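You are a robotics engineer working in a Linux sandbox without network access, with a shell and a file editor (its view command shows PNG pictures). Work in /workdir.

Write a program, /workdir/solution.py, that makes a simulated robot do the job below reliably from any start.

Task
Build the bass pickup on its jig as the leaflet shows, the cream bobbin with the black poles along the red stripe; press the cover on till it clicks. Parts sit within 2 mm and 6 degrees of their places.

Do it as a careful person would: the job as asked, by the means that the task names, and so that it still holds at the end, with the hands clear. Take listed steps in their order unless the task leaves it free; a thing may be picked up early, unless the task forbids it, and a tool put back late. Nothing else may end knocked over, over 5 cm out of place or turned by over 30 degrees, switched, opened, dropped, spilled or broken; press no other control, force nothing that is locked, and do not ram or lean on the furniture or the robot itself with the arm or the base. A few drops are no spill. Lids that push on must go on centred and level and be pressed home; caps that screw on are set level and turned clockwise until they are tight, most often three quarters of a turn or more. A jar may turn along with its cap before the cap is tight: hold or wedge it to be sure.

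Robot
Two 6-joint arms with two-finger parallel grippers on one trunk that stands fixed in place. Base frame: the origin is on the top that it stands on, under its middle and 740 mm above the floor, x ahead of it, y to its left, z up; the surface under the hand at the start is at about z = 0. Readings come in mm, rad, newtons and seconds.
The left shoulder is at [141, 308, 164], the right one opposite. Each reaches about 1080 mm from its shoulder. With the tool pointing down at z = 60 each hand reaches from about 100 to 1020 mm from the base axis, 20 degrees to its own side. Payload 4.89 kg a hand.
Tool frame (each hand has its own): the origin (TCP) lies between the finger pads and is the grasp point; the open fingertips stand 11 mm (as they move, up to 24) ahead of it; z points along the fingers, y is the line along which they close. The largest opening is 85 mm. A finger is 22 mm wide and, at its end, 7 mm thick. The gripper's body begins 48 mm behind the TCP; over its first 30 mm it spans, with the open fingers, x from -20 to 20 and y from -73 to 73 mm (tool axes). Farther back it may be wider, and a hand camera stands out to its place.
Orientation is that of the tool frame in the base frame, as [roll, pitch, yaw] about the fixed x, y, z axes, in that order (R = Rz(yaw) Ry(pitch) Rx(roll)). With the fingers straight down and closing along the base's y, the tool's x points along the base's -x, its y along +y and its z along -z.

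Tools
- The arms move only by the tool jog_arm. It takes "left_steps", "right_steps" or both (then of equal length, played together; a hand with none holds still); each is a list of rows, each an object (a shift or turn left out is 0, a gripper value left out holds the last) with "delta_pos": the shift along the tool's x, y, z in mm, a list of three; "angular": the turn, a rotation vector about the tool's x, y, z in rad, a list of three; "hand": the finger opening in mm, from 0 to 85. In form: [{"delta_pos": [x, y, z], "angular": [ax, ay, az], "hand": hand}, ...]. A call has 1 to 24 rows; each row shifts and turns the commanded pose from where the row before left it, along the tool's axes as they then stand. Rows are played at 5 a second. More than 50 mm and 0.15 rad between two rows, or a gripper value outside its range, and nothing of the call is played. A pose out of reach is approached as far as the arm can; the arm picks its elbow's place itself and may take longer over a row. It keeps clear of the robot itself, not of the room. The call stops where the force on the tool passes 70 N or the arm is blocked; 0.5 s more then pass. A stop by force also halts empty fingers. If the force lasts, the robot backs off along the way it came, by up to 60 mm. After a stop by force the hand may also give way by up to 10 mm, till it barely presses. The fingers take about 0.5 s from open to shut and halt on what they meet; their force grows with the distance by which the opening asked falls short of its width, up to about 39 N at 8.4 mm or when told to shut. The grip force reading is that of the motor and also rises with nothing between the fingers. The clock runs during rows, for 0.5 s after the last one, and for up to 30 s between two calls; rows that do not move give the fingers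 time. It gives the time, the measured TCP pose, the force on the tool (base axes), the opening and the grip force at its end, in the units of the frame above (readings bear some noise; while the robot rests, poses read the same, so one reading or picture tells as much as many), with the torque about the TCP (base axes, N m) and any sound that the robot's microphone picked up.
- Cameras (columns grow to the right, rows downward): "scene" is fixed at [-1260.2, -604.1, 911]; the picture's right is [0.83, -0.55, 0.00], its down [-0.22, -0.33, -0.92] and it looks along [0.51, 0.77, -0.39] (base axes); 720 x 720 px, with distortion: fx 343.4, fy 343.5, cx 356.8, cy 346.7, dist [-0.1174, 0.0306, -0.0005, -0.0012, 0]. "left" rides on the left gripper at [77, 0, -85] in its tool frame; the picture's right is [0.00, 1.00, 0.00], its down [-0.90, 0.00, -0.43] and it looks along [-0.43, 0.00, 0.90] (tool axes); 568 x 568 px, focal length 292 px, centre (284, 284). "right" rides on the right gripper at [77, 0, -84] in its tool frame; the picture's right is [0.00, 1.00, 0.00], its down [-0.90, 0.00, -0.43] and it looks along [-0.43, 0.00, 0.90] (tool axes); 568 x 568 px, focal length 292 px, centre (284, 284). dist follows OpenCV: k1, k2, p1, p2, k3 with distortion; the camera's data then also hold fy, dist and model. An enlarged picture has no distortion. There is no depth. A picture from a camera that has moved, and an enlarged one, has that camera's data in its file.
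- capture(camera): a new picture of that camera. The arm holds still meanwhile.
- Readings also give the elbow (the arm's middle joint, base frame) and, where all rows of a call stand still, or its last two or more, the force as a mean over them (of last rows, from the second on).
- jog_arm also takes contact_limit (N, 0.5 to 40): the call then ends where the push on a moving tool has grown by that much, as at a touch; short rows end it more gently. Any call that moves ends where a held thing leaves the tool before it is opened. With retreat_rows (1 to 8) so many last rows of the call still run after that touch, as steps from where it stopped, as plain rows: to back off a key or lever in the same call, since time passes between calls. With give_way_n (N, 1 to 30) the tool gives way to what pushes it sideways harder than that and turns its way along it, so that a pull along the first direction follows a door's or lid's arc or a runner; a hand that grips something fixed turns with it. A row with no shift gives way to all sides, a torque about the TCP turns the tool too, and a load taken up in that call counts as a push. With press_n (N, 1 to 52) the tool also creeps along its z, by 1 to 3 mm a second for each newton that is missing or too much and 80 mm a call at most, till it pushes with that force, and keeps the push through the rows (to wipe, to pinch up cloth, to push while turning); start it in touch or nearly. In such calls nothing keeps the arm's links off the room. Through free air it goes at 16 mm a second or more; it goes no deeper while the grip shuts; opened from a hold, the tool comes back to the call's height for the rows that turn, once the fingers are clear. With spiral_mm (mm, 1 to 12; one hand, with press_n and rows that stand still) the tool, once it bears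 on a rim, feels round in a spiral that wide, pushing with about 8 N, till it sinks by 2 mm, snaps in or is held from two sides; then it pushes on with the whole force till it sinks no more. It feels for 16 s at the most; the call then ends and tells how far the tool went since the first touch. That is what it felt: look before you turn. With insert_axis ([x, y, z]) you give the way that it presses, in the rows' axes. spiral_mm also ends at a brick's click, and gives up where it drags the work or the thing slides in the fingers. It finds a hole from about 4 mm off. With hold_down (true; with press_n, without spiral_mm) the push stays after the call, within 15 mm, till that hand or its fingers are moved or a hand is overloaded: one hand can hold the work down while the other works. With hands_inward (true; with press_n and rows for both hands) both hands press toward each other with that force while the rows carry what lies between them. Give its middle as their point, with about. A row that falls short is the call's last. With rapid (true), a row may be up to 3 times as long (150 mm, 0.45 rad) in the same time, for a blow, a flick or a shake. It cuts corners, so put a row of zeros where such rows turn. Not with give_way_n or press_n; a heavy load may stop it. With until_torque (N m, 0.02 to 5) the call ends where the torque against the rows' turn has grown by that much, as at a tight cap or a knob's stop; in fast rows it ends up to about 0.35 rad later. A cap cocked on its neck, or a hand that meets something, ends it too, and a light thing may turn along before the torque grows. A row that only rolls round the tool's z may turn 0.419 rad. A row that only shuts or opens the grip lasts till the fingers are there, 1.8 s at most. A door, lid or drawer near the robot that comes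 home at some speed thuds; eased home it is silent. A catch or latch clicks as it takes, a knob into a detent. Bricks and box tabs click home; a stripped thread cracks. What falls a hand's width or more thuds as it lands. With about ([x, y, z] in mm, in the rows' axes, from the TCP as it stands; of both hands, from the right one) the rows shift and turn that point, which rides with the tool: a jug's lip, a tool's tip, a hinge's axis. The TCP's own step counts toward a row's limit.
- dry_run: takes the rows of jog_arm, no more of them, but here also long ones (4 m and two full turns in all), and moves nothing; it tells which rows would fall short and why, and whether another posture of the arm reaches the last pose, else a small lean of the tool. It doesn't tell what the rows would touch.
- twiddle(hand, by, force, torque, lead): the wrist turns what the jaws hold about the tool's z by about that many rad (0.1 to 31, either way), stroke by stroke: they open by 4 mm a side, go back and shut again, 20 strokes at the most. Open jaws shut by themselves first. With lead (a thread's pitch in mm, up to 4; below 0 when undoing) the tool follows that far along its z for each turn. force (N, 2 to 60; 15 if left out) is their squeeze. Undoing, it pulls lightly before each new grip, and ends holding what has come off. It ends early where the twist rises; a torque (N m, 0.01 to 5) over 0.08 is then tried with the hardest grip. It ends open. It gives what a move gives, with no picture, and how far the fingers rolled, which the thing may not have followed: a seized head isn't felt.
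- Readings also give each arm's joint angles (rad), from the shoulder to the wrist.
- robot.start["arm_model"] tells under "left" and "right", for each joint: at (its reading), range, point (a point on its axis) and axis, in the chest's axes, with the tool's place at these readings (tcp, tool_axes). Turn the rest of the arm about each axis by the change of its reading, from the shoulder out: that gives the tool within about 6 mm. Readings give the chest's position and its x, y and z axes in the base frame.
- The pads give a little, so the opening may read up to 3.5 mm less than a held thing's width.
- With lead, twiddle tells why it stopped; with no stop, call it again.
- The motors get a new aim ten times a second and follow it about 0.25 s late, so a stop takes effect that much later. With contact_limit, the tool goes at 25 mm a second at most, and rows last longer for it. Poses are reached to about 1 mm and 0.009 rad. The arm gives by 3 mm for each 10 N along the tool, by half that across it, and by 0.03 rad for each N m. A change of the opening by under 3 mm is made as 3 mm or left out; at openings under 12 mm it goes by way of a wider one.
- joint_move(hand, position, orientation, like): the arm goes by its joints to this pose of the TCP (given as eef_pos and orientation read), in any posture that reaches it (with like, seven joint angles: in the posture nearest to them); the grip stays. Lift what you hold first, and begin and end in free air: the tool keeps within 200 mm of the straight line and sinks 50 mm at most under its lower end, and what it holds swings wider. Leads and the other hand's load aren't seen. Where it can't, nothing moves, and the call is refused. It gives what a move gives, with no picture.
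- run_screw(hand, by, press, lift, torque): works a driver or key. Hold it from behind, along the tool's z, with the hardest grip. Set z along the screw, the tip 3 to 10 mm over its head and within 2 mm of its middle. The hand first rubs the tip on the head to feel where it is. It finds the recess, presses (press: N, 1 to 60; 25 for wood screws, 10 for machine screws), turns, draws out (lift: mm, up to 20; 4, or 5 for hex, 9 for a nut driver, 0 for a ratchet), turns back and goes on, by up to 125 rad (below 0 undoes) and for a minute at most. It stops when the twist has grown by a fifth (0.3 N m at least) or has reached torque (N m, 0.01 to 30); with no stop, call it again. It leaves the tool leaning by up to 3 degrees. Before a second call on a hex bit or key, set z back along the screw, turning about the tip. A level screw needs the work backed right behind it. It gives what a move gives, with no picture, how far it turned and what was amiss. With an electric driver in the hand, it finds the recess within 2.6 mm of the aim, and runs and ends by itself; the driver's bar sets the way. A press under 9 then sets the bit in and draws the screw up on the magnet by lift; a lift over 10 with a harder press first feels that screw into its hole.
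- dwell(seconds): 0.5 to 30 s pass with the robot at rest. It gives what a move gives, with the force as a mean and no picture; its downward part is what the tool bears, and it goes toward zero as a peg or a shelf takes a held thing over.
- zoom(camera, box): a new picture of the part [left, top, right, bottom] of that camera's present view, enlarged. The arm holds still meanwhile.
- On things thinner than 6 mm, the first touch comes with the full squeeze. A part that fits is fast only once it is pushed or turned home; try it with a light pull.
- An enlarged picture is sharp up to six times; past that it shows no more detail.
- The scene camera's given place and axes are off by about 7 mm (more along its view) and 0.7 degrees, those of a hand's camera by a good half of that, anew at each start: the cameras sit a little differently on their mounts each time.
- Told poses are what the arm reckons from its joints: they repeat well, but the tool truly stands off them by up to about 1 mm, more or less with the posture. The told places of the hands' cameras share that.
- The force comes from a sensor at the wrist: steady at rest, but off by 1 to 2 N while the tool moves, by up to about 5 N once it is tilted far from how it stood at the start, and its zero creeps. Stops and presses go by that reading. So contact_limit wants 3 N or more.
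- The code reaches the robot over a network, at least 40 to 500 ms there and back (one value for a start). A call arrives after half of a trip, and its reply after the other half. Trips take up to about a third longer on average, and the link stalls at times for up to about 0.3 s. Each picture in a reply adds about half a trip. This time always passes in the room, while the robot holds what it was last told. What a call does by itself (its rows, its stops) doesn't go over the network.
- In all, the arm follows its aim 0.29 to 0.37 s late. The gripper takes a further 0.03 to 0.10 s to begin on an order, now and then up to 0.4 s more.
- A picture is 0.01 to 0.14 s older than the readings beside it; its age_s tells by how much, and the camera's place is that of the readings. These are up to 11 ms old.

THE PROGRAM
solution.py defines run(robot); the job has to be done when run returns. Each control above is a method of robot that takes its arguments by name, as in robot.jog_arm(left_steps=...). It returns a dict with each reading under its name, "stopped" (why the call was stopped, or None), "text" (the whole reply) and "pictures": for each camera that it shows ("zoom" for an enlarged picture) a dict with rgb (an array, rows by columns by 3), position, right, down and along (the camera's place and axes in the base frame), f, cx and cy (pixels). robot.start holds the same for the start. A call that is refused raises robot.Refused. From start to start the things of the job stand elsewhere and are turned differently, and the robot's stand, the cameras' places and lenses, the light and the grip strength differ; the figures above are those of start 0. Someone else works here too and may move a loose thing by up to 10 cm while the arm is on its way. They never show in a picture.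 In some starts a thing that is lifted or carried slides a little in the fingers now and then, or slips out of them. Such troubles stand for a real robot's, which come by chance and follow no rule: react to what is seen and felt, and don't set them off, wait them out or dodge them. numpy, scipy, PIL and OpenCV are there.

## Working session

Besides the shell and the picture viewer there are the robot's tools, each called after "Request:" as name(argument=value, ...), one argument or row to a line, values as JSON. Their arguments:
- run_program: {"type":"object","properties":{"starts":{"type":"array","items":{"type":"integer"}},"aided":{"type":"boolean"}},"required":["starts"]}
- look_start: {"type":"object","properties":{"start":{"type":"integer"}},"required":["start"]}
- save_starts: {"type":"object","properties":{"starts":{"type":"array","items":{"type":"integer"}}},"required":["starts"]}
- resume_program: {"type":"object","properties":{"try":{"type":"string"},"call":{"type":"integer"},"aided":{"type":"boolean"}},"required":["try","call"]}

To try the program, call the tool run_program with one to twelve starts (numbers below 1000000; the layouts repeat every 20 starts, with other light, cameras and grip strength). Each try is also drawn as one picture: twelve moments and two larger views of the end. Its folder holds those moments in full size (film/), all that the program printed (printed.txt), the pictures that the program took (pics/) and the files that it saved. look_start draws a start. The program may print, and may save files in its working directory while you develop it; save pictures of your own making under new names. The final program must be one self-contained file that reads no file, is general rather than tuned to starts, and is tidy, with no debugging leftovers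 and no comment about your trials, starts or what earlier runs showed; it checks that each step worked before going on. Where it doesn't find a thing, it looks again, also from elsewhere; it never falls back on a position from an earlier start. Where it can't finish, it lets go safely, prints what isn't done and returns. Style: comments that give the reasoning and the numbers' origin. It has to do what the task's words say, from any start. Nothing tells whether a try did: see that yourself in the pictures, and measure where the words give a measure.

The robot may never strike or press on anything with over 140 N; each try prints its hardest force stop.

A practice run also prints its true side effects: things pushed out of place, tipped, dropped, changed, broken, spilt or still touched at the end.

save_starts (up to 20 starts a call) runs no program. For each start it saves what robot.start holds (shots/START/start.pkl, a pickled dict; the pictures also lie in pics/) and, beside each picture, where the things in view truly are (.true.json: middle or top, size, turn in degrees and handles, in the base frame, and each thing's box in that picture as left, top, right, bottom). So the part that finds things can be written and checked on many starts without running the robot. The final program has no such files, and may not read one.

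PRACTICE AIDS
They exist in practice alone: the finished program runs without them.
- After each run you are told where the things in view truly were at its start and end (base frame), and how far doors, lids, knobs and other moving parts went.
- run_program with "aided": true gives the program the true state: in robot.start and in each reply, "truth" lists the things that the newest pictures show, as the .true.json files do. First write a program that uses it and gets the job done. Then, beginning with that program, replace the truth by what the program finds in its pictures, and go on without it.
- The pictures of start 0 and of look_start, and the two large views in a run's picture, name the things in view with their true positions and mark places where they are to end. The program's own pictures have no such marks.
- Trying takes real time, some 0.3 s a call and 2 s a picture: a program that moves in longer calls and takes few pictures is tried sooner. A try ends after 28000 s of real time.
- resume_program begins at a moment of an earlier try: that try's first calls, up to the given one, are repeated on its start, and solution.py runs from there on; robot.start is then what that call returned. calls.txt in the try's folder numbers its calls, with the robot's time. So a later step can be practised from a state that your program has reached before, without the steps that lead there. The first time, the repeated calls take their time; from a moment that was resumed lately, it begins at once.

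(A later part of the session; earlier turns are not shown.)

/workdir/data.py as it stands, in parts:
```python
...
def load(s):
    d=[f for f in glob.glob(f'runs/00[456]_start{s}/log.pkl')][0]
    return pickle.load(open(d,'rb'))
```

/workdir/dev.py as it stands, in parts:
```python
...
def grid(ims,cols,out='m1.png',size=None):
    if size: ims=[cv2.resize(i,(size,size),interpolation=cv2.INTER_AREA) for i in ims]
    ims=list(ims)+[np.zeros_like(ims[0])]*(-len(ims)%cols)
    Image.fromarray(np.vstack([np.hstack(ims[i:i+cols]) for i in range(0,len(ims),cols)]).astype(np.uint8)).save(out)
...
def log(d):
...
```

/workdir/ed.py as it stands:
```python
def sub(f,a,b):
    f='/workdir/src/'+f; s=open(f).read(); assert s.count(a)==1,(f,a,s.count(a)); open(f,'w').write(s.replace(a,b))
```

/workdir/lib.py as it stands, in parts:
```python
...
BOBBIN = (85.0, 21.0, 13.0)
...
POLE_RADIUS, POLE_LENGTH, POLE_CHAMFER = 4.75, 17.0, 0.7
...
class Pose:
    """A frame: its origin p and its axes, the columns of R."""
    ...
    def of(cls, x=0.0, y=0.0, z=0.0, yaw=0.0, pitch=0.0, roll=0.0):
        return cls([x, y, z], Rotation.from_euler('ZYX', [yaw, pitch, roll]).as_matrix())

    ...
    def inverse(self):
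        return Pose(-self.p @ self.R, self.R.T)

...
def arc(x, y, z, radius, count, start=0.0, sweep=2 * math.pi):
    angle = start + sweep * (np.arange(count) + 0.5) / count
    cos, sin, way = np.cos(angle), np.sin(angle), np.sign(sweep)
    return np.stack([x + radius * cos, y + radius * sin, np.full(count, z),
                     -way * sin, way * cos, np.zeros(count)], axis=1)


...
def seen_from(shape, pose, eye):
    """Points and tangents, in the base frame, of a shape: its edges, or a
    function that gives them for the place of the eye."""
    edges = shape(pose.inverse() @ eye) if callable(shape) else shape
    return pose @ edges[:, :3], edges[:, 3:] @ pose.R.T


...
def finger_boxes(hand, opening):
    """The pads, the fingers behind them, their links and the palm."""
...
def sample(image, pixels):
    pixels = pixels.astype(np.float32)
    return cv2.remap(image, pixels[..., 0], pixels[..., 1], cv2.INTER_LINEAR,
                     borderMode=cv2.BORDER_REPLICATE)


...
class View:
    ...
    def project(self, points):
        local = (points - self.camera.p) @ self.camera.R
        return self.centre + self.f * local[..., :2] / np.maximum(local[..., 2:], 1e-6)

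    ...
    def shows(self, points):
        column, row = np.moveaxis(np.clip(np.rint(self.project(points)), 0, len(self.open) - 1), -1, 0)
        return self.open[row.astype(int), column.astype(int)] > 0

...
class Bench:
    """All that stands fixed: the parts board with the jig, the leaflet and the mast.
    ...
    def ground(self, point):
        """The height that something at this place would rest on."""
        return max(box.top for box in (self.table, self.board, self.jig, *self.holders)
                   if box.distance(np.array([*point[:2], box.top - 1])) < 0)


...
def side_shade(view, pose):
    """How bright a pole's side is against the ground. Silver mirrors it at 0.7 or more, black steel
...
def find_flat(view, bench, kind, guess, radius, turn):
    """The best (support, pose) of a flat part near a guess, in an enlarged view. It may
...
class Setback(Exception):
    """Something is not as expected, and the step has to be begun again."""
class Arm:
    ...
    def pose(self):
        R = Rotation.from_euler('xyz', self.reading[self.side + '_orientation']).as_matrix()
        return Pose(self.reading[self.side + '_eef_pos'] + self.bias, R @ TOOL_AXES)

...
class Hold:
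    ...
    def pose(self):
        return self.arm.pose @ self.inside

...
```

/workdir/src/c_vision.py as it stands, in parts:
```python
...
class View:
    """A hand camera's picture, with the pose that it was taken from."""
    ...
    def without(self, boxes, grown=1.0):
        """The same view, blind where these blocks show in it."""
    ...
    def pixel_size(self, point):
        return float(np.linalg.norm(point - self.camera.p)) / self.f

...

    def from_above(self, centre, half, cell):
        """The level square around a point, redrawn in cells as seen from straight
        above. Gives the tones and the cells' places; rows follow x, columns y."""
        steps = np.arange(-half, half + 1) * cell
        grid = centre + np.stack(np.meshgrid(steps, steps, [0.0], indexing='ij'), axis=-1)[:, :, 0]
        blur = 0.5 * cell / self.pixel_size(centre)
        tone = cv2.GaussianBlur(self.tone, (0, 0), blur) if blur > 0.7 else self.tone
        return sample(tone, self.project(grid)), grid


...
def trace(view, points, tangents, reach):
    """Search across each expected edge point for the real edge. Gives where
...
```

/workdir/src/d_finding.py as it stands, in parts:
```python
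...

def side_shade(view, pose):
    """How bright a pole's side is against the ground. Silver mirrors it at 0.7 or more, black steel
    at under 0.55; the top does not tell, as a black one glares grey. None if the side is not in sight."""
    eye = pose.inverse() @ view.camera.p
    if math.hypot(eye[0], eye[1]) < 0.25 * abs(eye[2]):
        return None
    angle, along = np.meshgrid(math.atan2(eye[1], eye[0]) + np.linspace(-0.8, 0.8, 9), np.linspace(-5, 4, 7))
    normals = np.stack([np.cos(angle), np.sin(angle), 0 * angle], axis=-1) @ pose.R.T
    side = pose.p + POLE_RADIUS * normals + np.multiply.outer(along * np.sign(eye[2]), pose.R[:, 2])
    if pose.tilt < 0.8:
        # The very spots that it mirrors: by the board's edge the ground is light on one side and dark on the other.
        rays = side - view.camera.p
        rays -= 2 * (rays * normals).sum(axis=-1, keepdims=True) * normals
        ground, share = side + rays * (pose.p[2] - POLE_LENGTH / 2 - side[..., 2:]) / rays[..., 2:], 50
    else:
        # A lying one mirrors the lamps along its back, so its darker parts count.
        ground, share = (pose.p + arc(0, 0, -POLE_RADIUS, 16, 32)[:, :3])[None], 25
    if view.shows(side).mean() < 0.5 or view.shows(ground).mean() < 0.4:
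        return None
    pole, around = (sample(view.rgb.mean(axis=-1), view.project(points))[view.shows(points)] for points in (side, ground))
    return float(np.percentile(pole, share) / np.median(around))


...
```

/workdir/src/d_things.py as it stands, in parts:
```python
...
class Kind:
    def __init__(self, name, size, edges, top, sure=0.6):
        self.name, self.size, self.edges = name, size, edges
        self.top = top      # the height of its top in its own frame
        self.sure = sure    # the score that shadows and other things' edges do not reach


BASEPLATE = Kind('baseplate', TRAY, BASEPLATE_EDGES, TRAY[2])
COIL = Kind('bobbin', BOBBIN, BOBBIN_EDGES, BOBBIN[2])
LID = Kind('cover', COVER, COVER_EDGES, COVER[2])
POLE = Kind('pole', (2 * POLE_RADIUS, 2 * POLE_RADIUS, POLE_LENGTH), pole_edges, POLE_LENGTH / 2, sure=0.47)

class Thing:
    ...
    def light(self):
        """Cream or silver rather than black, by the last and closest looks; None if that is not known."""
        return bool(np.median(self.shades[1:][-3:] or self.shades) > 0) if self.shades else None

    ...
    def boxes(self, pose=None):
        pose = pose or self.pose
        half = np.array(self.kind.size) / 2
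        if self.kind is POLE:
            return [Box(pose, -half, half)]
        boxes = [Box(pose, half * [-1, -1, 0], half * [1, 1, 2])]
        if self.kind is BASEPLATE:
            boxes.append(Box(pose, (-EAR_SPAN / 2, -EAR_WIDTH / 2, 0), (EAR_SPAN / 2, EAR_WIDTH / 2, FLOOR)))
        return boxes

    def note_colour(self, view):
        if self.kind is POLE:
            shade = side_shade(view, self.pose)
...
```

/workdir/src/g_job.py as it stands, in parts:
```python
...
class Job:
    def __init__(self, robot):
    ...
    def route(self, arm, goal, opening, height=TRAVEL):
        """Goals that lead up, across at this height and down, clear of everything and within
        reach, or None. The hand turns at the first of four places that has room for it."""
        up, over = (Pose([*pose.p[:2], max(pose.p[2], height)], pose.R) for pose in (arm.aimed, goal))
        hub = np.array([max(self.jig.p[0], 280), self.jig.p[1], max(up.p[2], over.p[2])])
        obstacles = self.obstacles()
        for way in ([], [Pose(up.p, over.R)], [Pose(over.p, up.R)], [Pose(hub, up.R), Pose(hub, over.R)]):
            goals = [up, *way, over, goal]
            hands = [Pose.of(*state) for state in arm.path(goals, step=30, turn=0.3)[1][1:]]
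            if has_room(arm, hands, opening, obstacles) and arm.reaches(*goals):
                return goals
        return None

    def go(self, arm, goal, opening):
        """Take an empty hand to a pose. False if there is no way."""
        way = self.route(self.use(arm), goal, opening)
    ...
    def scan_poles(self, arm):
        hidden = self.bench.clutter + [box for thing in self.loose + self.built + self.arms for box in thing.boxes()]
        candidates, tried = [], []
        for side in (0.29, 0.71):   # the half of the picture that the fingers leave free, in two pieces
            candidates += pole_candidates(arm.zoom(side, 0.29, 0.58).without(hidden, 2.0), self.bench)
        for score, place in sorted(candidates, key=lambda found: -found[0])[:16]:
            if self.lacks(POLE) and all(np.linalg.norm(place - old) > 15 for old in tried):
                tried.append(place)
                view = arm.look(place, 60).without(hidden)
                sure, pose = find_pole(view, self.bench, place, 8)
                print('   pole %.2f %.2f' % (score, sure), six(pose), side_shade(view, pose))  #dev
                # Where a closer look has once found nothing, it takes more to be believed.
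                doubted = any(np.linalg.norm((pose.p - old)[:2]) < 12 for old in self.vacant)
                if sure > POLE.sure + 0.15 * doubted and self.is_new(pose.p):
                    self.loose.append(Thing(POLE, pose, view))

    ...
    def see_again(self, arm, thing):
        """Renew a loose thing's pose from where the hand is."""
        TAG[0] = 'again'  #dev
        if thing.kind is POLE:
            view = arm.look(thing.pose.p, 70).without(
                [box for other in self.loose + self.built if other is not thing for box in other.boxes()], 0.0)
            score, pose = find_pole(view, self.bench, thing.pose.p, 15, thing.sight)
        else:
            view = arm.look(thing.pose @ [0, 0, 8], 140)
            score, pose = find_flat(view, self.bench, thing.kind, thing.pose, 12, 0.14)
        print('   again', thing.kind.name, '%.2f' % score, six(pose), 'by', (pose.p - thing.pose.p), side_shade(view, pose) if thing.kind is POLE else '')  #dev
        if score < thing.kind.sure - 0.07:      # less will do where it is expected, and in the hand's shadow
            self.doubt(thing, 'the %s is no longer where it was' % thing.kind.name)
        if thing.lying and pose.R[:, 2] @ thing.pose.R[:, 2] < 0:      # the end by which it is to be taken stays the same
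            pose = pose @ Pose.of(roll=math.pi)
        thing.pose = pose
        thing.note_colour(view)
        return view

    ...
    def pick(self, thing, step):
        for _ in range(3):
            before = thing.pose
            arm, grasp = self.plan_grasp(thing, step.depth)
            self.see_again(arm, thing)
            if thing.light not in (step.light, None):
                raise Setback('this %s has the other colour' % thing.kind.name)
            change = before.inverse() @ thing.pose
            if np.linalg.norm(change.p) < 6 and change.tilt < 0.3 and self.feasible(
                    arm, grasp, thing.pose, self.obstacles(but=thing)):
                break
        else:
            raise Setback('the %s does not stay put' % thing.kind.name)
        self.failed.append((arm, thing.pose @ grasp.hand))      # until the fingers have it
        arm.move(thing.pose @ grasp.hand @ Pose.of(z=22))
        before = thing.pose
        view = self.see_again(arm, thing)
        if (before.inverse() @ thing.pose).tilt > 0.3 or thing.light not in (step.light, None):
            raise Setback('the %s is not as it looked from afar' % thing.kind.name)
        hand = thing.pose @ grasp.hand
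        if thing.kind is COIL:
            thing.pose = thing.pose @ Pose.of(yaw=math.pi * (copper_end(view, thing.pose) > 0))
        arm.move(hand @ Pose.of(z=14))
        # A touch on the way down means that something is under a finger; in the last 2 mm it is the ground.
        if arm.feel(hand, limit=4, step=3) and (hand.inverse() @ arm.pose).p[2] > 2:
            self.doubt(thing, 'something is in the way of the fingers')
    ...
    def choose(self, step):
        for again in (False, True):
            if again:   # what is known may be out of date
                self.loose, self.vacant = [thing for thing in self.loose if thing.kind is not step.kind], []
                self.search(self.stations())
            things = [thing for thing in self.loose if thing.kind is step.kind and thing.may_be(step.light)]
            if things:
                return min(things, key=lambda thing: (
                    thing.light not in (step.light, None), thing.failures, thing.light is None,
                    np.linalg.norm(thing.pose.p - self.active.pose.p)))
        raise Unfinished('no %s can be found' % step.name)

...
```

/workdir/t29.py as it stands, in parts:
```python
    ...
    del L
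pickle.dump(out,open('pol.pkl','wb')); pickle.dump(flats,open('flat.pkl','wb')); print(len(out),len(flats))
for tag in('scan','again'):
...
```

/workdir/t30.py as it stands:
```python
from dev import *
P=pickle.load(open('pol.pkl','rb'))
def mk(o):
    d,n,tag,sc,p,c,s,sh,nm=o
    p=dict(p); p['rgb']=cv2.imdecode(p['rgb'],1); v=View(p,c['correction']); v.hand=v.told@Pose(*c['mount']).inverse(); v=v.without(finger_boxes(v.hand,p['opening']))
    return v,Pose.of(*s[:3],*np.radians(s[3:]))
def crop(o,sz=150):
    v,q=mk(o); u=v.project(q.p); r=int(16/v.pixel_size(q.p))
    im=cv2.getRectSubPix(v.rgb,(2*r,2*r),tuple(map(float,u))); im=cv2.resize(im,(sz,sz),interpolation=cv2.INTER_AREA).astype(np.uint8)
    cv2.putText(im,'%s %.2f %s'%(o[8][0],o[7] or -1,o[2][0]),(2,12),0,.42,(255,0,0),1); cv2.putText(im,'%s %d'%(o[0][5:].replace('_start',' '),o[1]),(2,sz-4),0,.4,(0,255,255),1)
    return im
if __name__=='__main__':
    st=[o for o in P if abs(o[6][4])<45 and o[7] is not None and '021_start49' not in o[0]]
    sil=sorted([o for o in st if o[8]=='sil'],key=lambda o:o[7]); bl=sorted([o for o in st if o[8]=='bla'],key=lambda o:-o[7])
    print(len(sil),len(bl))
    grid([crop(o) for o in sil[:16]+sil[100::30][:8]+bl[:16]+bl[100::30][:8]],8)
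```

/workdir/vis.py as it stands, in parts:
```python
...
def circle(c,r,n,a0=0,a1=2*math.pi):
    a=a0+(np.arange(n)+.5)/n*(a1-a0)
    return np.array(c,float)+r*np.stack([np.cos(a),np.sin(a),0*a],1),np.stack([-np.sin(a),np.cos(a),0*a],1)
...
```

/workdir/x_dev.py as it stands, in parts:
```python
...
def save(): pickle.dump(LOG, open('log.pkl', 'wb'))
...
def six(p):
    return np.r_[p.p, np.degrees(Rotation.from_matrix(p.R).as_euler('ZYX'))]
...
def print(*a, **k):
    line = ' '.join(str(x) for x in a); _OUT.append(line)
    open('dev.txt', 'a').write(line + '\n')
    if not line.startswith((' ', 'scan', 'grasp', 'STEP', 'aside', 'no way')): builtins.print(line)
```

View /workdir/m1.png

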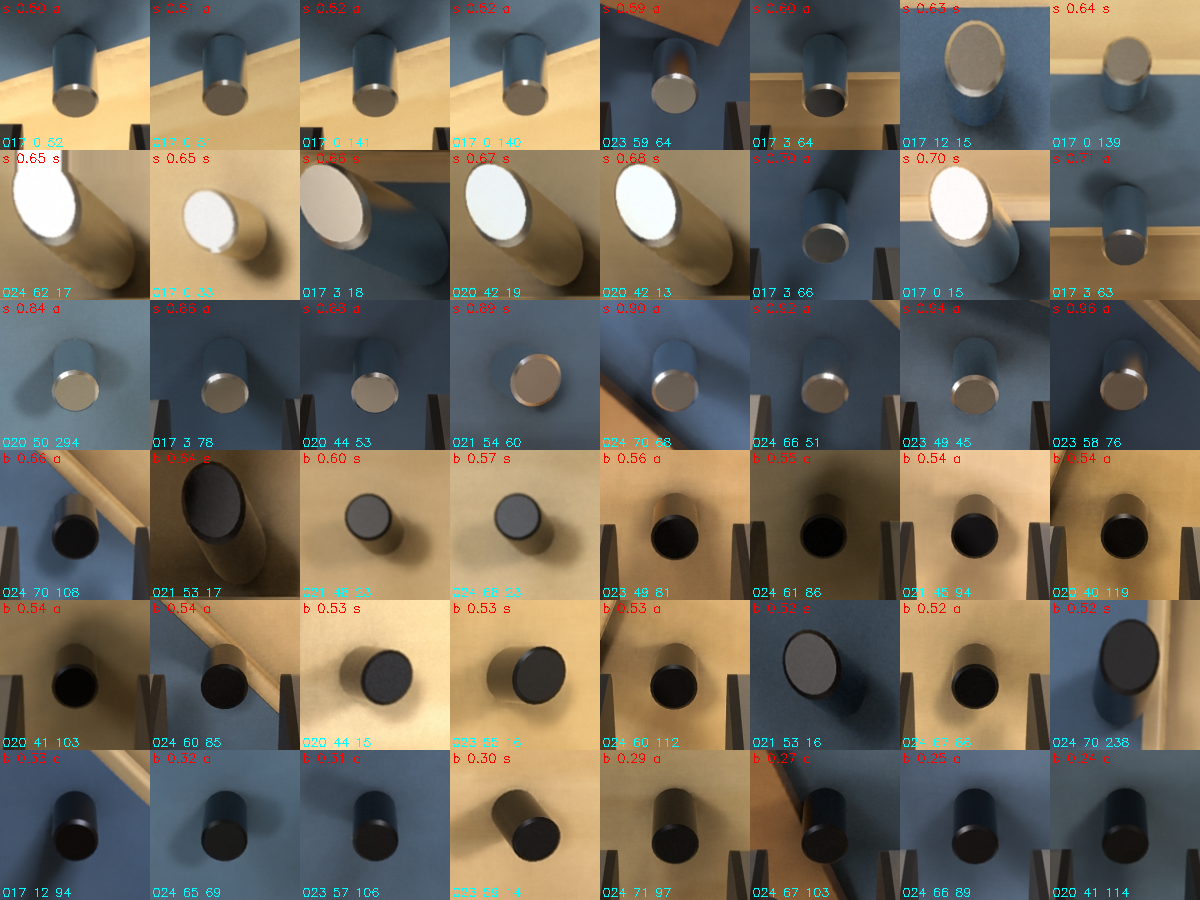

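```bash
cd /workdir && cat > t31.py <<'E'
from t30 import *
rows=[]
for i,o in enumerate(P):
    if '021_start49' in o[0] or o[8]=='?': continue
    v,q=mk(o); g=v.rgb.mean(-1); eye=q.inverse()@v.camera.p; up=np.sign(eye[2]); b=math.atan2(eye[1],eye[0])
    def val(pts):
        pts=q@pts; s=v.shows(pts); return sample(g,v.project(pts)[None])[0][s]
    ch=val(arc(0,0,up*(POLE_LENGTH/2-.35),POLE_RADIUS-.35,32,b-math.pi/2,math.pi)[:,:3])
    al=val(arc(0,0,up*(POLE_LENGTH/2-.35),POLE_RADIUS-.35,48)[:,:3])
    top=val(np.vstack([arc(0,0,up*POLE_LENGTH/2,r,12)[:,:3] for r in(1,2,3)]))
    gr=sample(g,v.project((q.p+arc(0,0,-8,16,32)[:,:3]))[None])[0]
    sh=side_shade(v,q)
    rows.append((i,o[8]=='sil',o[2]=='again',abs(o[6][4])>45,sh or np.nan,*np.percentile(ch,[25,50,75,90]),*np.percentile(al,[25,50,75,90]),np.median(top),np.median(gr),np.median(g)))
R=np.array(rows,float); np.save('feat.npy',R)
E
python3 t31.py 2>&1 | tail -3; cat > t32.py <<'E'
import numpy as np,cv2
from PIL import Image
R=np.load('feat.npy'); names='i sil again lying sh c25 c50 c75 c90 a25 a50 a75 a90 top gr med'.split()
F={n:R[:,i] for i,n in enumerate(names)}
for ly in(0,1):
  for ag in(1,0):
    m=(F['lying']==ly)&(F['again']==ag); print('lying',ly,'again',ag,m.sum())
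    for n in names[4:14]:
        s=F[n][m&(F['sil']==1)]; b=F[n][m&(F['sil']==0)]
        print('  ',n,'sil',np.round(np.nanpercentile(s,[0,1,5,50]),2),'bla',np.round(np.nanpercentile(b,[50,95,99,100]),2))
E
python3 t32.py
```

```text
lying 0 again 1 677
   sh sil [0.59 0.78 0.81 0.91] bla [0.29 0.5  0.54 0.66]
   c25 sil [57.08 68.24 72.76 92.02] bla [20.54 27.77 31.34 34.89]
   c50 sil [ 70.57  77.84  85.44 107.68] bla [24.3  33.51 37.54 40.87]
   c75 sil [ 83.21  89.57  99.43 130.36] bla [30.6  46.21 50.66 55.53]
   c90 sil [ 96.81 102.98 117.73 181.02] bla [ 50.93  98.77 117.69 137.35]
   a25 sil [41.91 46.64 53.64 80.01] bla [22.5  30.74 36.08 38.36]
   a50 sil [62.91 68.38 74.42 99.26] bla [29.13 44.47 58.57 70.87]
   a75 sil [ 75.71  84.14  95.3  123.61] bla [ 37.07  67.   105.06 151.49]
   a90 sil [ 86.39  95.3  114.15 147.61] bla [ 43.9   80.45 130.07 180.67]
   top sil [28.49 31.79 43.64 91.91] bla [ 22.41  45.82 114.31 178.33]
lying 0 again 0 268
   sh sil [0.65 0.68 0.78 0.89] bla [0.33 0.52 0.6  0.65]
   c25 sil [ 63.21  66.55  73.45 105.6 ] bla [20.69 31.95 41.07 99.4 ]
   c50 sil [ 69.56  73.18  86.18 119.63] bla [ 23.75  37.04  70.27 122.69]
   c75 sil [ 75.92  79.55 106.   146.48] bla [ 28.79  51.34  94.66 126.3 ]
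   c90 sil [ 82.32  91.5  115.52 174.81] bla [ 38.37  87.97 113.06 131.16]
   a25 sil [ 50.22  60.68  71.58 103.28] bla [22.24 35.86 49.34 99.84]
   a50 sil [ 66.48  72.26  86.13 119.26] bla [ 29.26  45.4   80.25 125.18]
   a75 sil [ 73.62  78.76 106.34 144.08] bla [ 42.34  81.33 121.26 139.35]
   a90 sil [ 85.31  91.15 119.36 161.27] bla [ 50.37  96.23 124.63 143.54]
   top sil [ 50.44  63.85  79.76 123.29] bla [ 42.78 111.23 128.88 163.68]
lying 1 again 1 65
   sh sil [0.51 0.53 0.62 1.08] bla [0.23 0.32 0.53 0.61]
   c25 sil [35.19 35.76 39.61 66.08] bla [18.98 37.63 40.87 41.37]
   c50 sil [49.42 50.38 54.02 87.03] bla [23.04 48.64 51.57 52.46]
   c75 sil [ 59.22  66.44  81.3  117.71] bla [28.85 64.41 67.5  68.02]
   c90 sil [ 93.84  98.84 108.53 169.44] bla [ 32.81  89.23 104.77 109.02]
   a25 sil [32.46 32.87 33.67 59.25] bla [17.25 39.68 46.22 48.5 ]
   a50 sil [34.91 35.57 39.63 65.65] bla [23.75 71.7  75.21 76.33]
   a75 sil [47.85 49.54 53.65 86.52] bla [ 31.54 116.43 131.1  135.88]
   a90 sil [ 71.72  75.66  85.08 125.04] bla [ 39.44 151.09 184.63 191.18]
   top sil [32.55 33.16 34.7  63.68] bla [ 13.09  81.46 116.   120.85]
lying 1 again 0 21
   sh sil [0.66 0.66 0.66 0.75] bla [0.15 0.17 0.17 0.17]
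   c25 sil [ 56.58  57.64  61.88 113.42] bla [24.19 31.5  34.59 35.36]
   c50 sil [ 66.43  67.46  71.56 120.7 ] bla [28.59 37.83 41.41 42.31]
   c75 sil [ 75.6   78.3   89.14 130.29] bla [34.04 53.52 56.61 57.38]
   c90 sil [111.02 111.59 113.9  166.14] bla [51.49 73.03 74.01 74.26]
   a25 sil [ 50.47  52.44  60.31 101.6 ] bla [27.8  34.77 36.63 37.09]
   a50 sil [ 64.41  65.73  71.02 119.28] bla [40.72 49.86 50.14 50.21]
   a75 sil [ 75.54  77.42  84.95 135.16] bla [46.68 63.77 69.94 71.49]
   a90 sil [ 81.56  85.98 103.64 145.88] bla [ 60.44 104.95 106.68 107.11]
   top sil [61.01 62.78 69.86 95.16] bla [37.25 52.41 53.   53.14]
```

```bash
cd /workdir && cat > t33.py <<'E'
from t30 import *
R=np.load('feat.npy'); names='i sil again lying sh c25 c50 c75 c90 a25 a50 a75 a90 top gr med'.split()
F={n:R[:,i] for i,n in enumerate(names)}
a=np.log(F['sh']/.63); ims=[]
for nm,b in(('c50',np.log(F['c50']/54)),('c25',np.log(F['c25']/45))):
  for w in(0,.5,1):
    x=b+w*np.nan_to_num(a)
    for ly in(0,1):
      for ag in(1,0):
        m=(F['lying']==ly)&(F['again']==ag); s=np.sort(x[m&(F['sil']==1)]); k=np.sort(x[m&(F['sil']==0)])
        print(nm,w,'ly',ly,'ag',ag,'sil',s[:4],'bla',k[-4:],np.isnan(a[m]).sum())
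x=np.log(F['c50']/54)+np.nan_to_num(a); y=x*(2*F['sil']-1)
for j in np.argsort(y)[:24]:
    im=crop(P[int(F['i'][j])]); cv2.putText(im,'%.2f c%d'%(x[j],F['c50'][j]),(2,28),0,.42,(0,255,0),1); ims.append(im)
grid(ims,8)
E
python3 t33.py
```

```text
c50 0 ly 0 ag 1 sil [0.27 0.33 0.36 0.36] bla [-0.34 -0.33 -0.31 -0.28] 53
c50 0 ly 0 ag 0 sil [0.25 0.27 0.37 0.41] bla [0.05 0.18 0.3  0.82] 56
c50 0 ly 1 ag 1 sil [-0.09 -0.04  0.01  0.07] bla [-0.23 -0.12 -0.09 -0.03] 0
c50 0 ly 1 ag 0 sil [0.21 0.35 0.51 0.56] bla [-0.6  -0.55 -0.51 -0.24] 0
c50 0.5 ly 0 ag 1 sil [0.43 0.45 0.45 0.54] bla [-0.51 -0.5  -0.44 -0.4 ] 53
c50 0.5 ly 0 ag 0 sil [0.25 0.27 0.4  0.41] bla [0.05 0.17 0.18 0.82] 56
c50 0.5 ly 1 ag 1 sil [0.3  0.33 0.44 0.46] bla [-1.08 -0.91 -0.83 -0.77] 0
c50 0.5 ly 1 ag 0 sil [0.37 0.56 0.6  0.82] bla [-1.32 -1.31 -1.25 -0.91] 0
c50 1 ly 0 ag 1 sil [0.45 0.57 0.6  0.61] bla [-0.51 -0.5  -0.44 -0.4 ] 53
c50 1 ly 0 ag 0 sil [0.25 0.27 0.41 0.43] bla [0.04 0.05 0.18 0.82] 56
c50 1 ly 1 ag 1 sil [0.49 0.7  0.7  0.7 ] bla [-1.56 -1.54 -1.51 -0.93] 0
c50 1 ly 1 ag 0 sil [0.53 0.63 0.77 0.86] bla [-2.06 -2.01 -1.95 -1.58] 0
c25 0 ly 0 ag 1 sil [0.24 0.31 0.35 0.41] bla [-0.36 -0.29 -0.28 -0.25] 53
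c25 0 ly 0 ag 0 sil [0.34 0.39 0.4  0.41] bla [-0.31 -0.2  -0.04  0.79] 56
c25 0 ly 1 ag 1 sil [-0.25 -0.2  -0.11 -0.08] bla [-0.3  -0.28 -0.13 -0.08] 0
c25 0 ly 1 ag 0 sil [0.23 0.4  0.59 0.63] bla [-0.54 -0.53 -0.52 -0.24] 0
c25 0.5 ly 0 ag 1 sil [0.4  0.45 0.53 0.55] bla [-0.48 -0.44 -0.4  -0.36] 53
c25 0.5 ly 0 ag 0 sil [0.39 0.4  0.41 0.41] bla [-0.47 -0.2  -0.04  0.79] 56
c25 0.5 ly 1 ag 1 sil [0.25 0.29 0.33 0.35] bla [-1.06 -1.02 -0.87 -0.82] 0
c25 0.5 ly 1 ag 0 sil [0.39 0.61 0.67 0.89] bla [-1.32 -1.28 -1.22 -0.91] 0
c25 1 ly 0 ag 1 sil [0.53 0.55 0.57 0.59] bla [-0.48 -0.44 -0.4  -0.36] 53
c25 1 ly 0 ag 0 sil [0.39 0.4  0.41 0.41] bla [-0.51 -0.2  -0.04  0.79] 56
c25 1 ly 1 ag 1 sil [0.5  0.6  0.63 0.64] bla [-1.61 -1.59 -1.55 -1.04] 0
c25 1 ly 1 ag 0 sil [0.55 0.71 0.82 1.  ] bla [-2.02 -2.01 -1.93 -1.58] 0
```

View /workdir/m1.png

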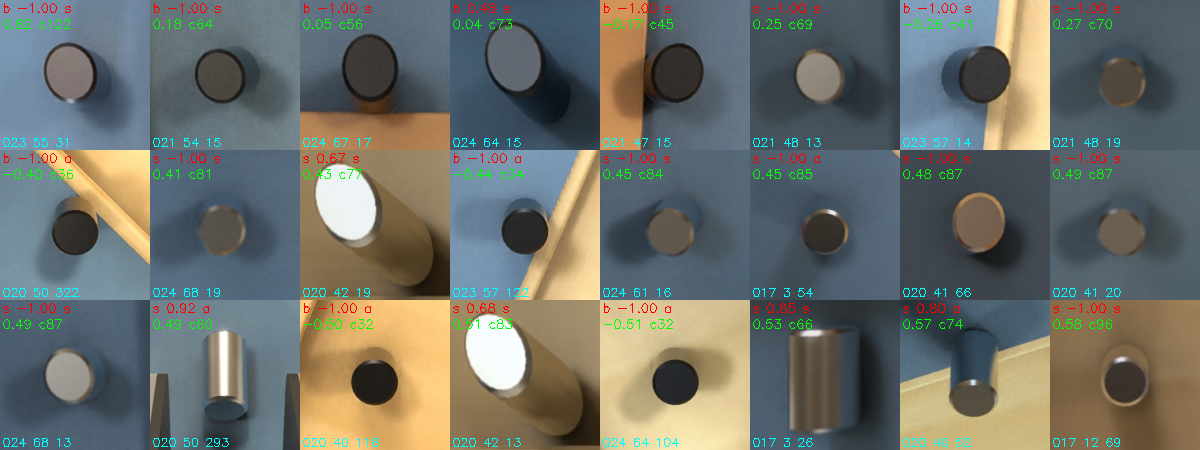

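```bash
cd /workdir && cat > e1.py <<'E'
from ed import sub
sub('d_finding.py', '''def side_shade(view, pose):
    """How bright a pole's side is against the ground. Silver mirrors it at 0.7 or more, black steel
    at under 0.55; the top does not tell, as a black one glares grey. None if the side is not in sight."""
    eye = pose.inverse() @ view.camera.p
    if math.hypot(eye[0], eye[1]) < 0.25 * abs(eye[2]):
        return None
    angle, along = np.meshgrid(math.atan2(eye[1], eye[0]) + np.linspace(-0.8, 0.8, 9), np.linspace(-5, 4, 7))
    normals = np.stack([np.cos(angle), np.sin(angle), 0 * angle], axis=-1) @ pose.R.T
    side = pose.p + POLE_RADIUS * normals + np.multiply.outer(along * np.sign(eye[2]), pose.R[:, 2])
''', '''def pole_shade(view, pose):
    """Above 0 for a silver pole, below for a black one. The top does not tell, as a black one glares grey."""
    eye = pose.inverse() @ view.camera.p
    bearing, up = math.atan2(eye[1], eye[0]), np.sign(eye[2])
    # The chamfer mirrors the room: a silver one at 57 of 255 or more, a black one at under 35.
    chamfer = arc(0, 0, up * (POLE_LENGTH - POLE_CHAMFER) / 2, POLE_RADIUS - POLE_CHAMFER / 2, 32,
                  bearing - math.pi / 2, math.pi)[None, :, :3]
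    shade = math.log(np.percentile(view.grey(pose @ chamfer), 25) / 45)
    if math.hypot(eye[0], eye[1]) < 0.25 * abs(eye[2]):
        return shade
    # The side mirrors the ground: a silver one at 0.7 of its brightness or more, a black one at under 0.55.
    angle, along = np.meshgrid(bearing + np.linspace(-0.8, 0.8, 9), np.linspace(-5, 4, 7))
    normals = np.stack([np.cos(angle), np.sin(angle), 0 * angle], axis=-1) @ pose.R.T
    side = pose.p + POLE_RADIUS * normals + np.multiply.outer(up * along, pose.R[:, 2])
''')
sub('d_finding.py', '''        return None
    pole, around = (sample(view.rgb.mean(axis=-1), view.project(points))[view.shows(points)] for points in (side, ground))
    return float(np.percentile(pole, share) / np.median(around))
''', '''        return shade
    pole, around = (view.grey(points)[view.shows(points)] for points in (side, ground))
    return shade + math.log(np.percentile(pole, share) / np.median(around) / 0.63)


def bobbin_shade(view, pose):
    """Above 0 for the cream bobbin, below for the black one, from its top between the holes."""
    between = np.array([[[x, y, BOBBIN[2]] for x in (-19, 0, 19) for y in (-6, 0, 6)]])
    return math.log(np.median(view.grey(pose @ between)) / 100)
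''')
sub('c_vision.py', '''    def from_above(self''', '''    def grey(self, points):
        """The brightness, from 1 to 255, at a grid of points."""
        return np.maximum(sample(self.rgb.mean(axis=-1), self.project(points)), 1)

    def from_above(self''')
sub('d_things.py', '''        if self.kind is POLE:
            shade = side_shade(view, self.pose)
            # On a lying pole, glare and the mirrored hand can go either way; it tells for sure once it stands.
            if shade is not None and not (self.lying and 0.35 < shade < 0.7):
                self.shades.append(math.log(shade / 0.63))
        elif self.kind is COIL:
            between = self.pose @ np.array([[[x, y, BOBBIN[2]] for x in (-19, 0, 19) for y in (-6, 0, 6)]])
            self.shades.append(math.log(np.median(sample(view.rgb.mean(axis=-1), view.project(between))) / 100))
''', '''        if self.kind.shade:
            self.shades.append(self.kind.shade(view, self.pose))
''')
sub('d_things.py', '''    def __init__(self, name, size, edges, top, sure=0.6):
        self.name, self.size, self.edges = name, size, edges
        self.top = top      # the height of its top in its own frame
        self.sure = sure    # the score that shadows and other things' edges do not reach
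''', '''    def __init__(self, name, size, edges, top, shade=None, sure=0.6):
        self.name, self.size, self.edges = name, size, edges
        self.top = top      # the height of its top in its own frame
        self.shade = shade  # tells its colour, if there are two
        self.sure = sure    # the score that shadows and other things' edges do not reach
''')
sub('d_things.py', "BOBBIN_EDGES, BOBBIN[2])", "BOBBIN_EDGES, BOBBIN[2], bobbin_shade)")
sub('d_things.py', "pole_edges, POLE_LENGTH / 2, sure=0.47)", "pole_edges, POLE_LENGTH / 2, pole_shade, 0.47)")
sub('d_things.py', "by the last and closest looks; None if that is not known.", "by the last and closest looks; None if its kind has one colour.")
sub('g_job.py', "six(pose), side_shade(view, pose))  #dev", "six(pose), '%.2f' % pole_shade(view, pose))  #dev")
sub('g_job.py', "side_shade(view, pose) if thing.kind is POLE else '')  #dev", "'%.2f' % thing.kind.shade(view, pose) if thing.kind.shade else '')  #dev")
sub('g_job.py', '''            if thing.light not in (step.light, None):
                raise Setback('this''', '''            if thing.light != step.light:
                raise Setback('this''')
sub('g_job.py', "tilt > 0.3 or thing.light not in (step.light, None):", "tilt > 0.3 or thing.light != step.light:")
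sub('g_job.py', '''                    thing.light not in (step.light, None), thing.failures, thing.light is None,
                    np.linalg.norm(thing.pose.p - self.active.pose.p)))''', '''                    thing.light != step.light, thing.failures, np.linalg.norm(thing.pose.p - self.active.pose.p)))''')
E
python3 e1.py && ./build.sh x_dev.py && cat > t34.py <<'E'
from t30 import *
out={}
for o in P:
    if '021_start49' in o[0] or o[8]=='?': continue
    v,q=mk(o); out.setdefault((o[2],abs(o[6][4])>45,o[8]),[]).append(pole_shade(v,q))
for k in sorted(out): s=np.sort(out[k]); print(k,len(s),s[:3],s[-3:])
E
python3 t34.py
cat > t35.py <<'E'
from dev import *
F=pickle.load(open('flat.pkl','rb'))
K={'cover':LID,'bobbin':COIL,'baseplate':BASEPLATE}
def mk(o):
    d,n,tag,k,sc,p,c,s=o
    p=dict(p); p['rgb']=cv2.imdecode(p['rgb'],1); v=View(p,c['correction']); v.hand=v.told@Pose(*c['mount']).inverse(); v=v.without(finger_boxes(v.hand,p['opening']))
    return v,Pose.of(*s[:3],*np.radians(s[3:]))
def real(o):
    return any(o[3] in t['name'] and np.linalg.norm(np.subtract(t['centre'],o[7][:3])[:2])<6 for t in o[5]['truth'] or [])
F=[o for o in F if '021_start49' not in o[0]]
if __name__=='__main__':
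  for k in K:
    for tag in('scan','again'):
        print(k,tag,'real',np.sort([o[4] for o in F if o[3]==k and o[2]==tag and real(o)])[:10],'false',np.sort([o[4] for o in F if o[3]==k and o[2]==tag and not real(o)])[-10:])
  ims=[]
  for o in sorted([o for o in F if real(o)],key=lambda o:o[4])[:6]:
    v,q=mk(o); im=v.rgb.astype(np.uint8).copy()
    pts,tg=seen_from(K[o[3]].edges,q,v.camera.p); px=max(1.0,.35/v.pixel_size(q.p)); f,_,cl=trace(v,pts,tg,2*px); ok=cl&(np.linalg.norm(f-v.project(pts),axis=1)<px)
    for u,g,c in zip(v.project(pts),ok,cl): cv2.circle(im,(int(u[0]*16),int(u[1]*16)),20,(0,200,0) if g else (255,0,0) if c else (0,0,255),-1,cv2.LINE_AA,4)
    cv2.putText(im,'%s %d %s %.2f'%(o[0][5:],o[1],o[2],o[4]),(4,20),0,.6,(255,0,0),1); ims.append(im)
  grid(ims,3)
E
python3 t35.py
```

```text
('again', np.False_, 'bla') 355 [-2.71 -2.69 -2.65] [-0.44 -0.4  -0.36]
('again', np.False_, 'sil') 322 [0.53 0.55 0.57] [1.51 1.52 1.57]
('again', np.True_, 'bla') 28 [-2.38 -2.35 -2.34] [-1.59 -1.55 -1.04]
('again', np.True_, 'sil') 37 [0.5  0.6  0.63] [1.31 1.36 1.45]
('scan', np.False_, 'bla') 134 [-2.99 -2.69 -2.63] [-0.2  -0.04  0.79]
('scan', np.False_, 'sil') 134 [0.39 0.4  0.41] [2.29 2.4  2.58]
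('scan', np.True_, 'bla') 10 [-2.21 -2.18 -2.15] [-2.01 -1.93 -1.58]
('scan', np.True_, 'sil') 11 [0.55 0.71 0.82] [1.2  1.24 1.3 ]
cover scan real [0.6  0.6  0.69 0.85 0.86 0.86 0.87 0.88 0.88 0.88] false [0.31 0.41 0.71 0.72]
cover again real [0.83 0.86 0.86 0.87 0.88 0.9  0.9  0.91 0.91 0.93] false []
bobbin scan real [0.7  0.74 0.77 0.78 0.8  0.8  0.81 0.82 0.83 0.84] false [0.39 0.56 0.62 0.65]
bobbin again real [0.68 0.75 0.78 0.82 0.82 0.85 0.87 0.88 0.88 0.89] false [0.17]
baseplate scan real [0.56 0.76 0.84 0.84 0.85 0.86 0.88 0.88 0.88 0.88] false []
baseplate again real [0.84 0.84 0.86 0.87 0.88 0.88 0.88 0.88 0.89 0.89] false []
```

View /workdir/m1.png

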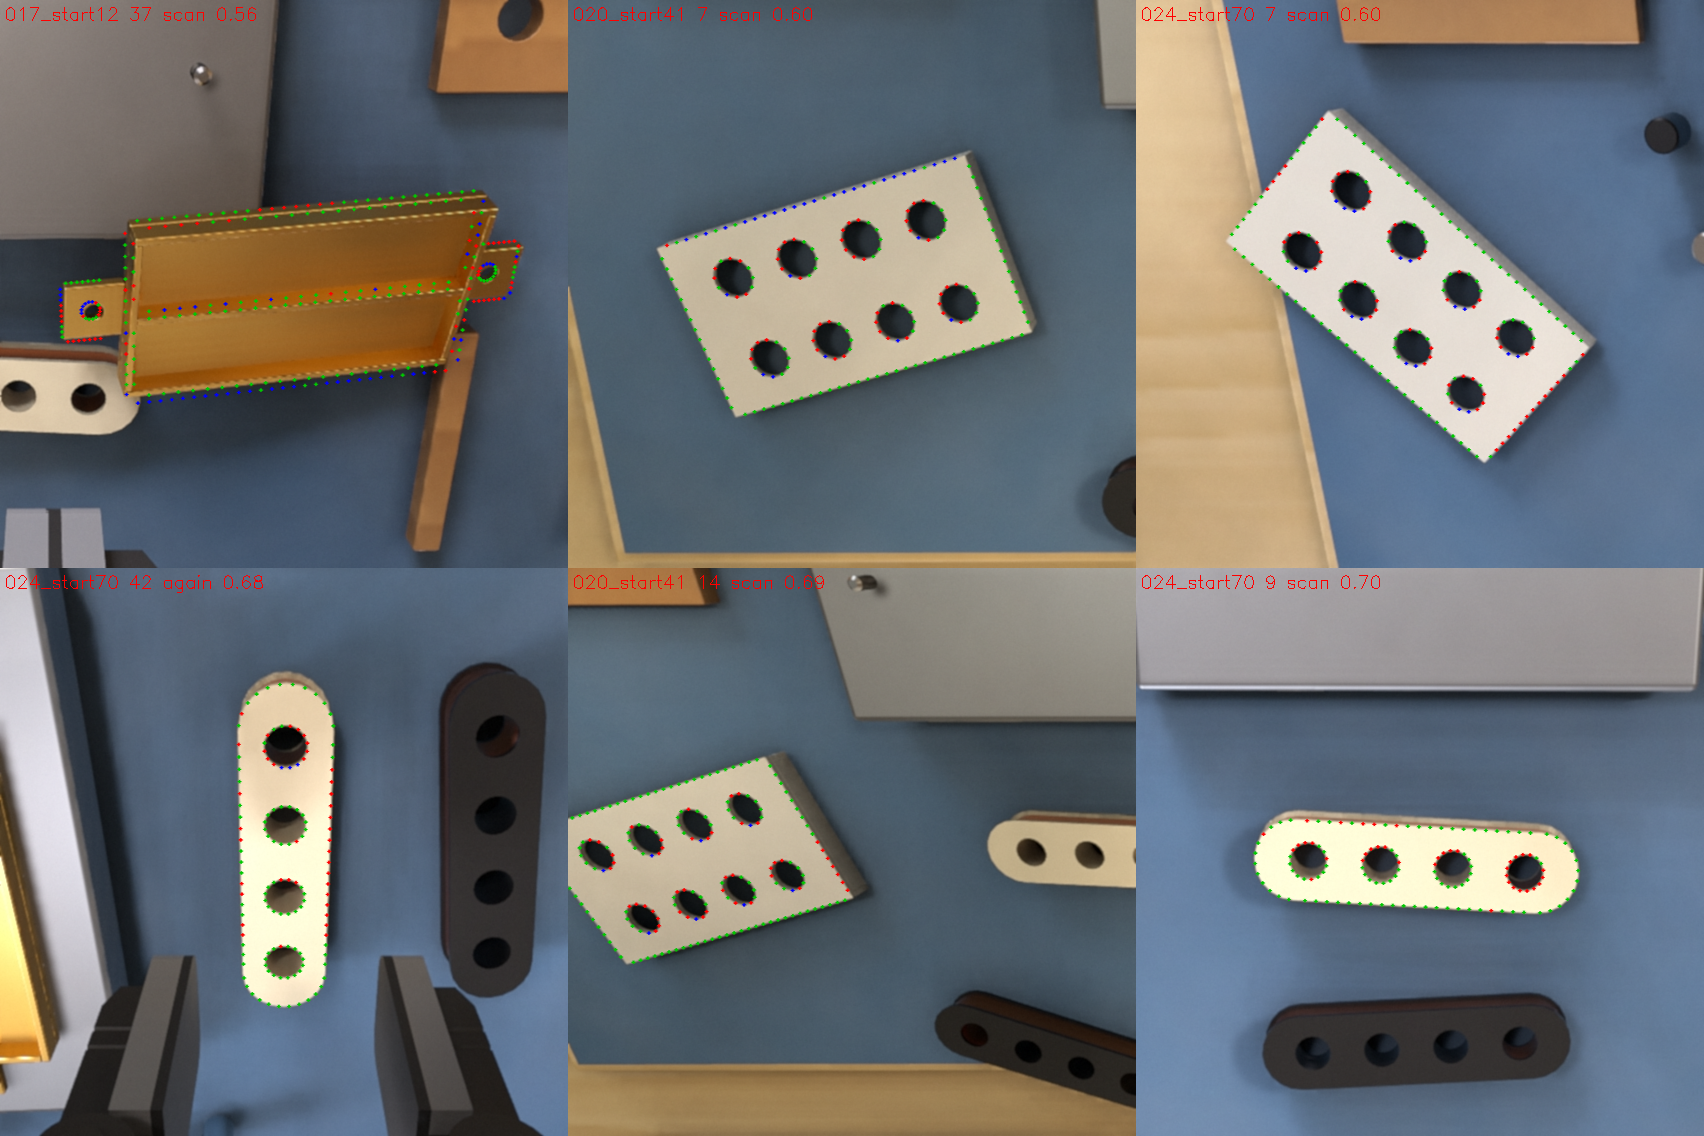

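```bash
cd /workdir && cat > t36.py <<'E'
from t35 import *
old=lib.support
def new(view, shape, pose, slack=0.35, least=0.3):
    points, tangents = seen_from(shape, pose, view.camera.p)
    seen = view.shows(points)
    if seen.mean() < least:
        return 0.0
    pixels = max(1.0, slack / view.pixel_size(pose.p))
    found, across, clear = trace(view, points[seen], tangents[seen], 2 * pixels + 0.5)
    offsets = ((found - view.project(points[seen])) * across).sum(axis=1)
    return max(float((clear & (np.abs(offsets - growth) < pixels)).mean()) for growth in (-0.6, -0.3, 0, 0.3, 0.6))
rng=np.random.default_rng(0); res={}
for o in F:
    v,q=mk(o); k=K[o[3]]
    res.setdefault((o[3],'real' if real(o) else 'false'),[]).append((old(v,k.edges,q),new(v,k.edges,q)))
    if real(o) and rng.random()<.25:
        for k2 in K.values():
            if k2 is not k:
                b=Bench(Pose(*o[6]['jig'])); lib.support=new
                s2,q2=find_flat(v,b,k2,q,8,.07)
                res.setdefault((k2.name,'on '+k.name),[]).append((old(v,k2.edges,q2),s2))
for k,r in sorted(res.items()):
    r=np.sort(np.array(r),axis=0); e=r[:6] if k[1]=='real' else r[-6:]
    print(k,len(r),'old',e[:,0],'new',e[:,1],'median',np.median(r,axis=0))
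E
time python3 t36.py
```

```text
('baseplate', 'on bobbin') 49 old [0.32 0.33 0.35 0.36 0.38 0.39] new [0.34 0.34 0.36 0.36 0.38 0.4 ] median [0.18 0.2 ]
('baseplate', 'on cover') 19 old [0.38 0.38 0.42 0.43 0.43 0.45] new [0.43 0.43 0.44 0.45 0.45 0.46] median [0.34 0.38]
('baseplate', 'real') 107 old [0.57 0.76 0.83 0.84 0.84 0.84] new [0.57 0.76 0.83 0.84 0.86 0.86] median [0.93 0.95]
('bobbin', 'false') 5 old [0.16 0.38 0.58 0.62 0.66] new [0.19 0.39 0.59 0.64 0.66] median [0.58 0.59]
('bobbin', 'on baseplate') 29 old [0.49 0.52 0.52 0.53 0.53 0.61] new [0.5  0.51 0.52 0.53 0.57 0.62] median [0.45 0.46]
('bobbin', 'on cover') 19 old [0.38 0.38 0.42 0.47 0.48 0.48] new [0.38 0.43 0.45 0.47 0.48 0.49] median [0.33 0.35]
('bobbin', 'real') 218 old [0.67 0.71 0.74 0.75 0.78 0.78] new [0.79 0.87 0.88 0.88 0.88 0.88] median [0.97 0.98]
('cover', 'false') 4 old [0.34 0.43 0.7  0.71] new [0.51 0.51 0.71 0.72] median [0.56 0.61]
('cover', 'on baseplate') 29 old [0.52 0.52 0.54 0.54 0.55 0.56] new [0.53 0.53 0.54 0.54 0.57 0.6 ] median [0.43 0.48]
('cover', 'on bobbin') 49 old [0.37 0.38 0.39 0.39 0.39 0.44] new [0.38 0.38 0.41 0.41 0.43 0.44] median [0.24 0.24]
('cover', 'real') 94 old [0.58 0.58 0.69 0.84 0.85 0.86] new [0.79 0.85 0.9  0.9  0.9  0.91] median [0.94 0.97]
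real	1m51.955s
user	1m49.999s
sys	0m0.886s
```

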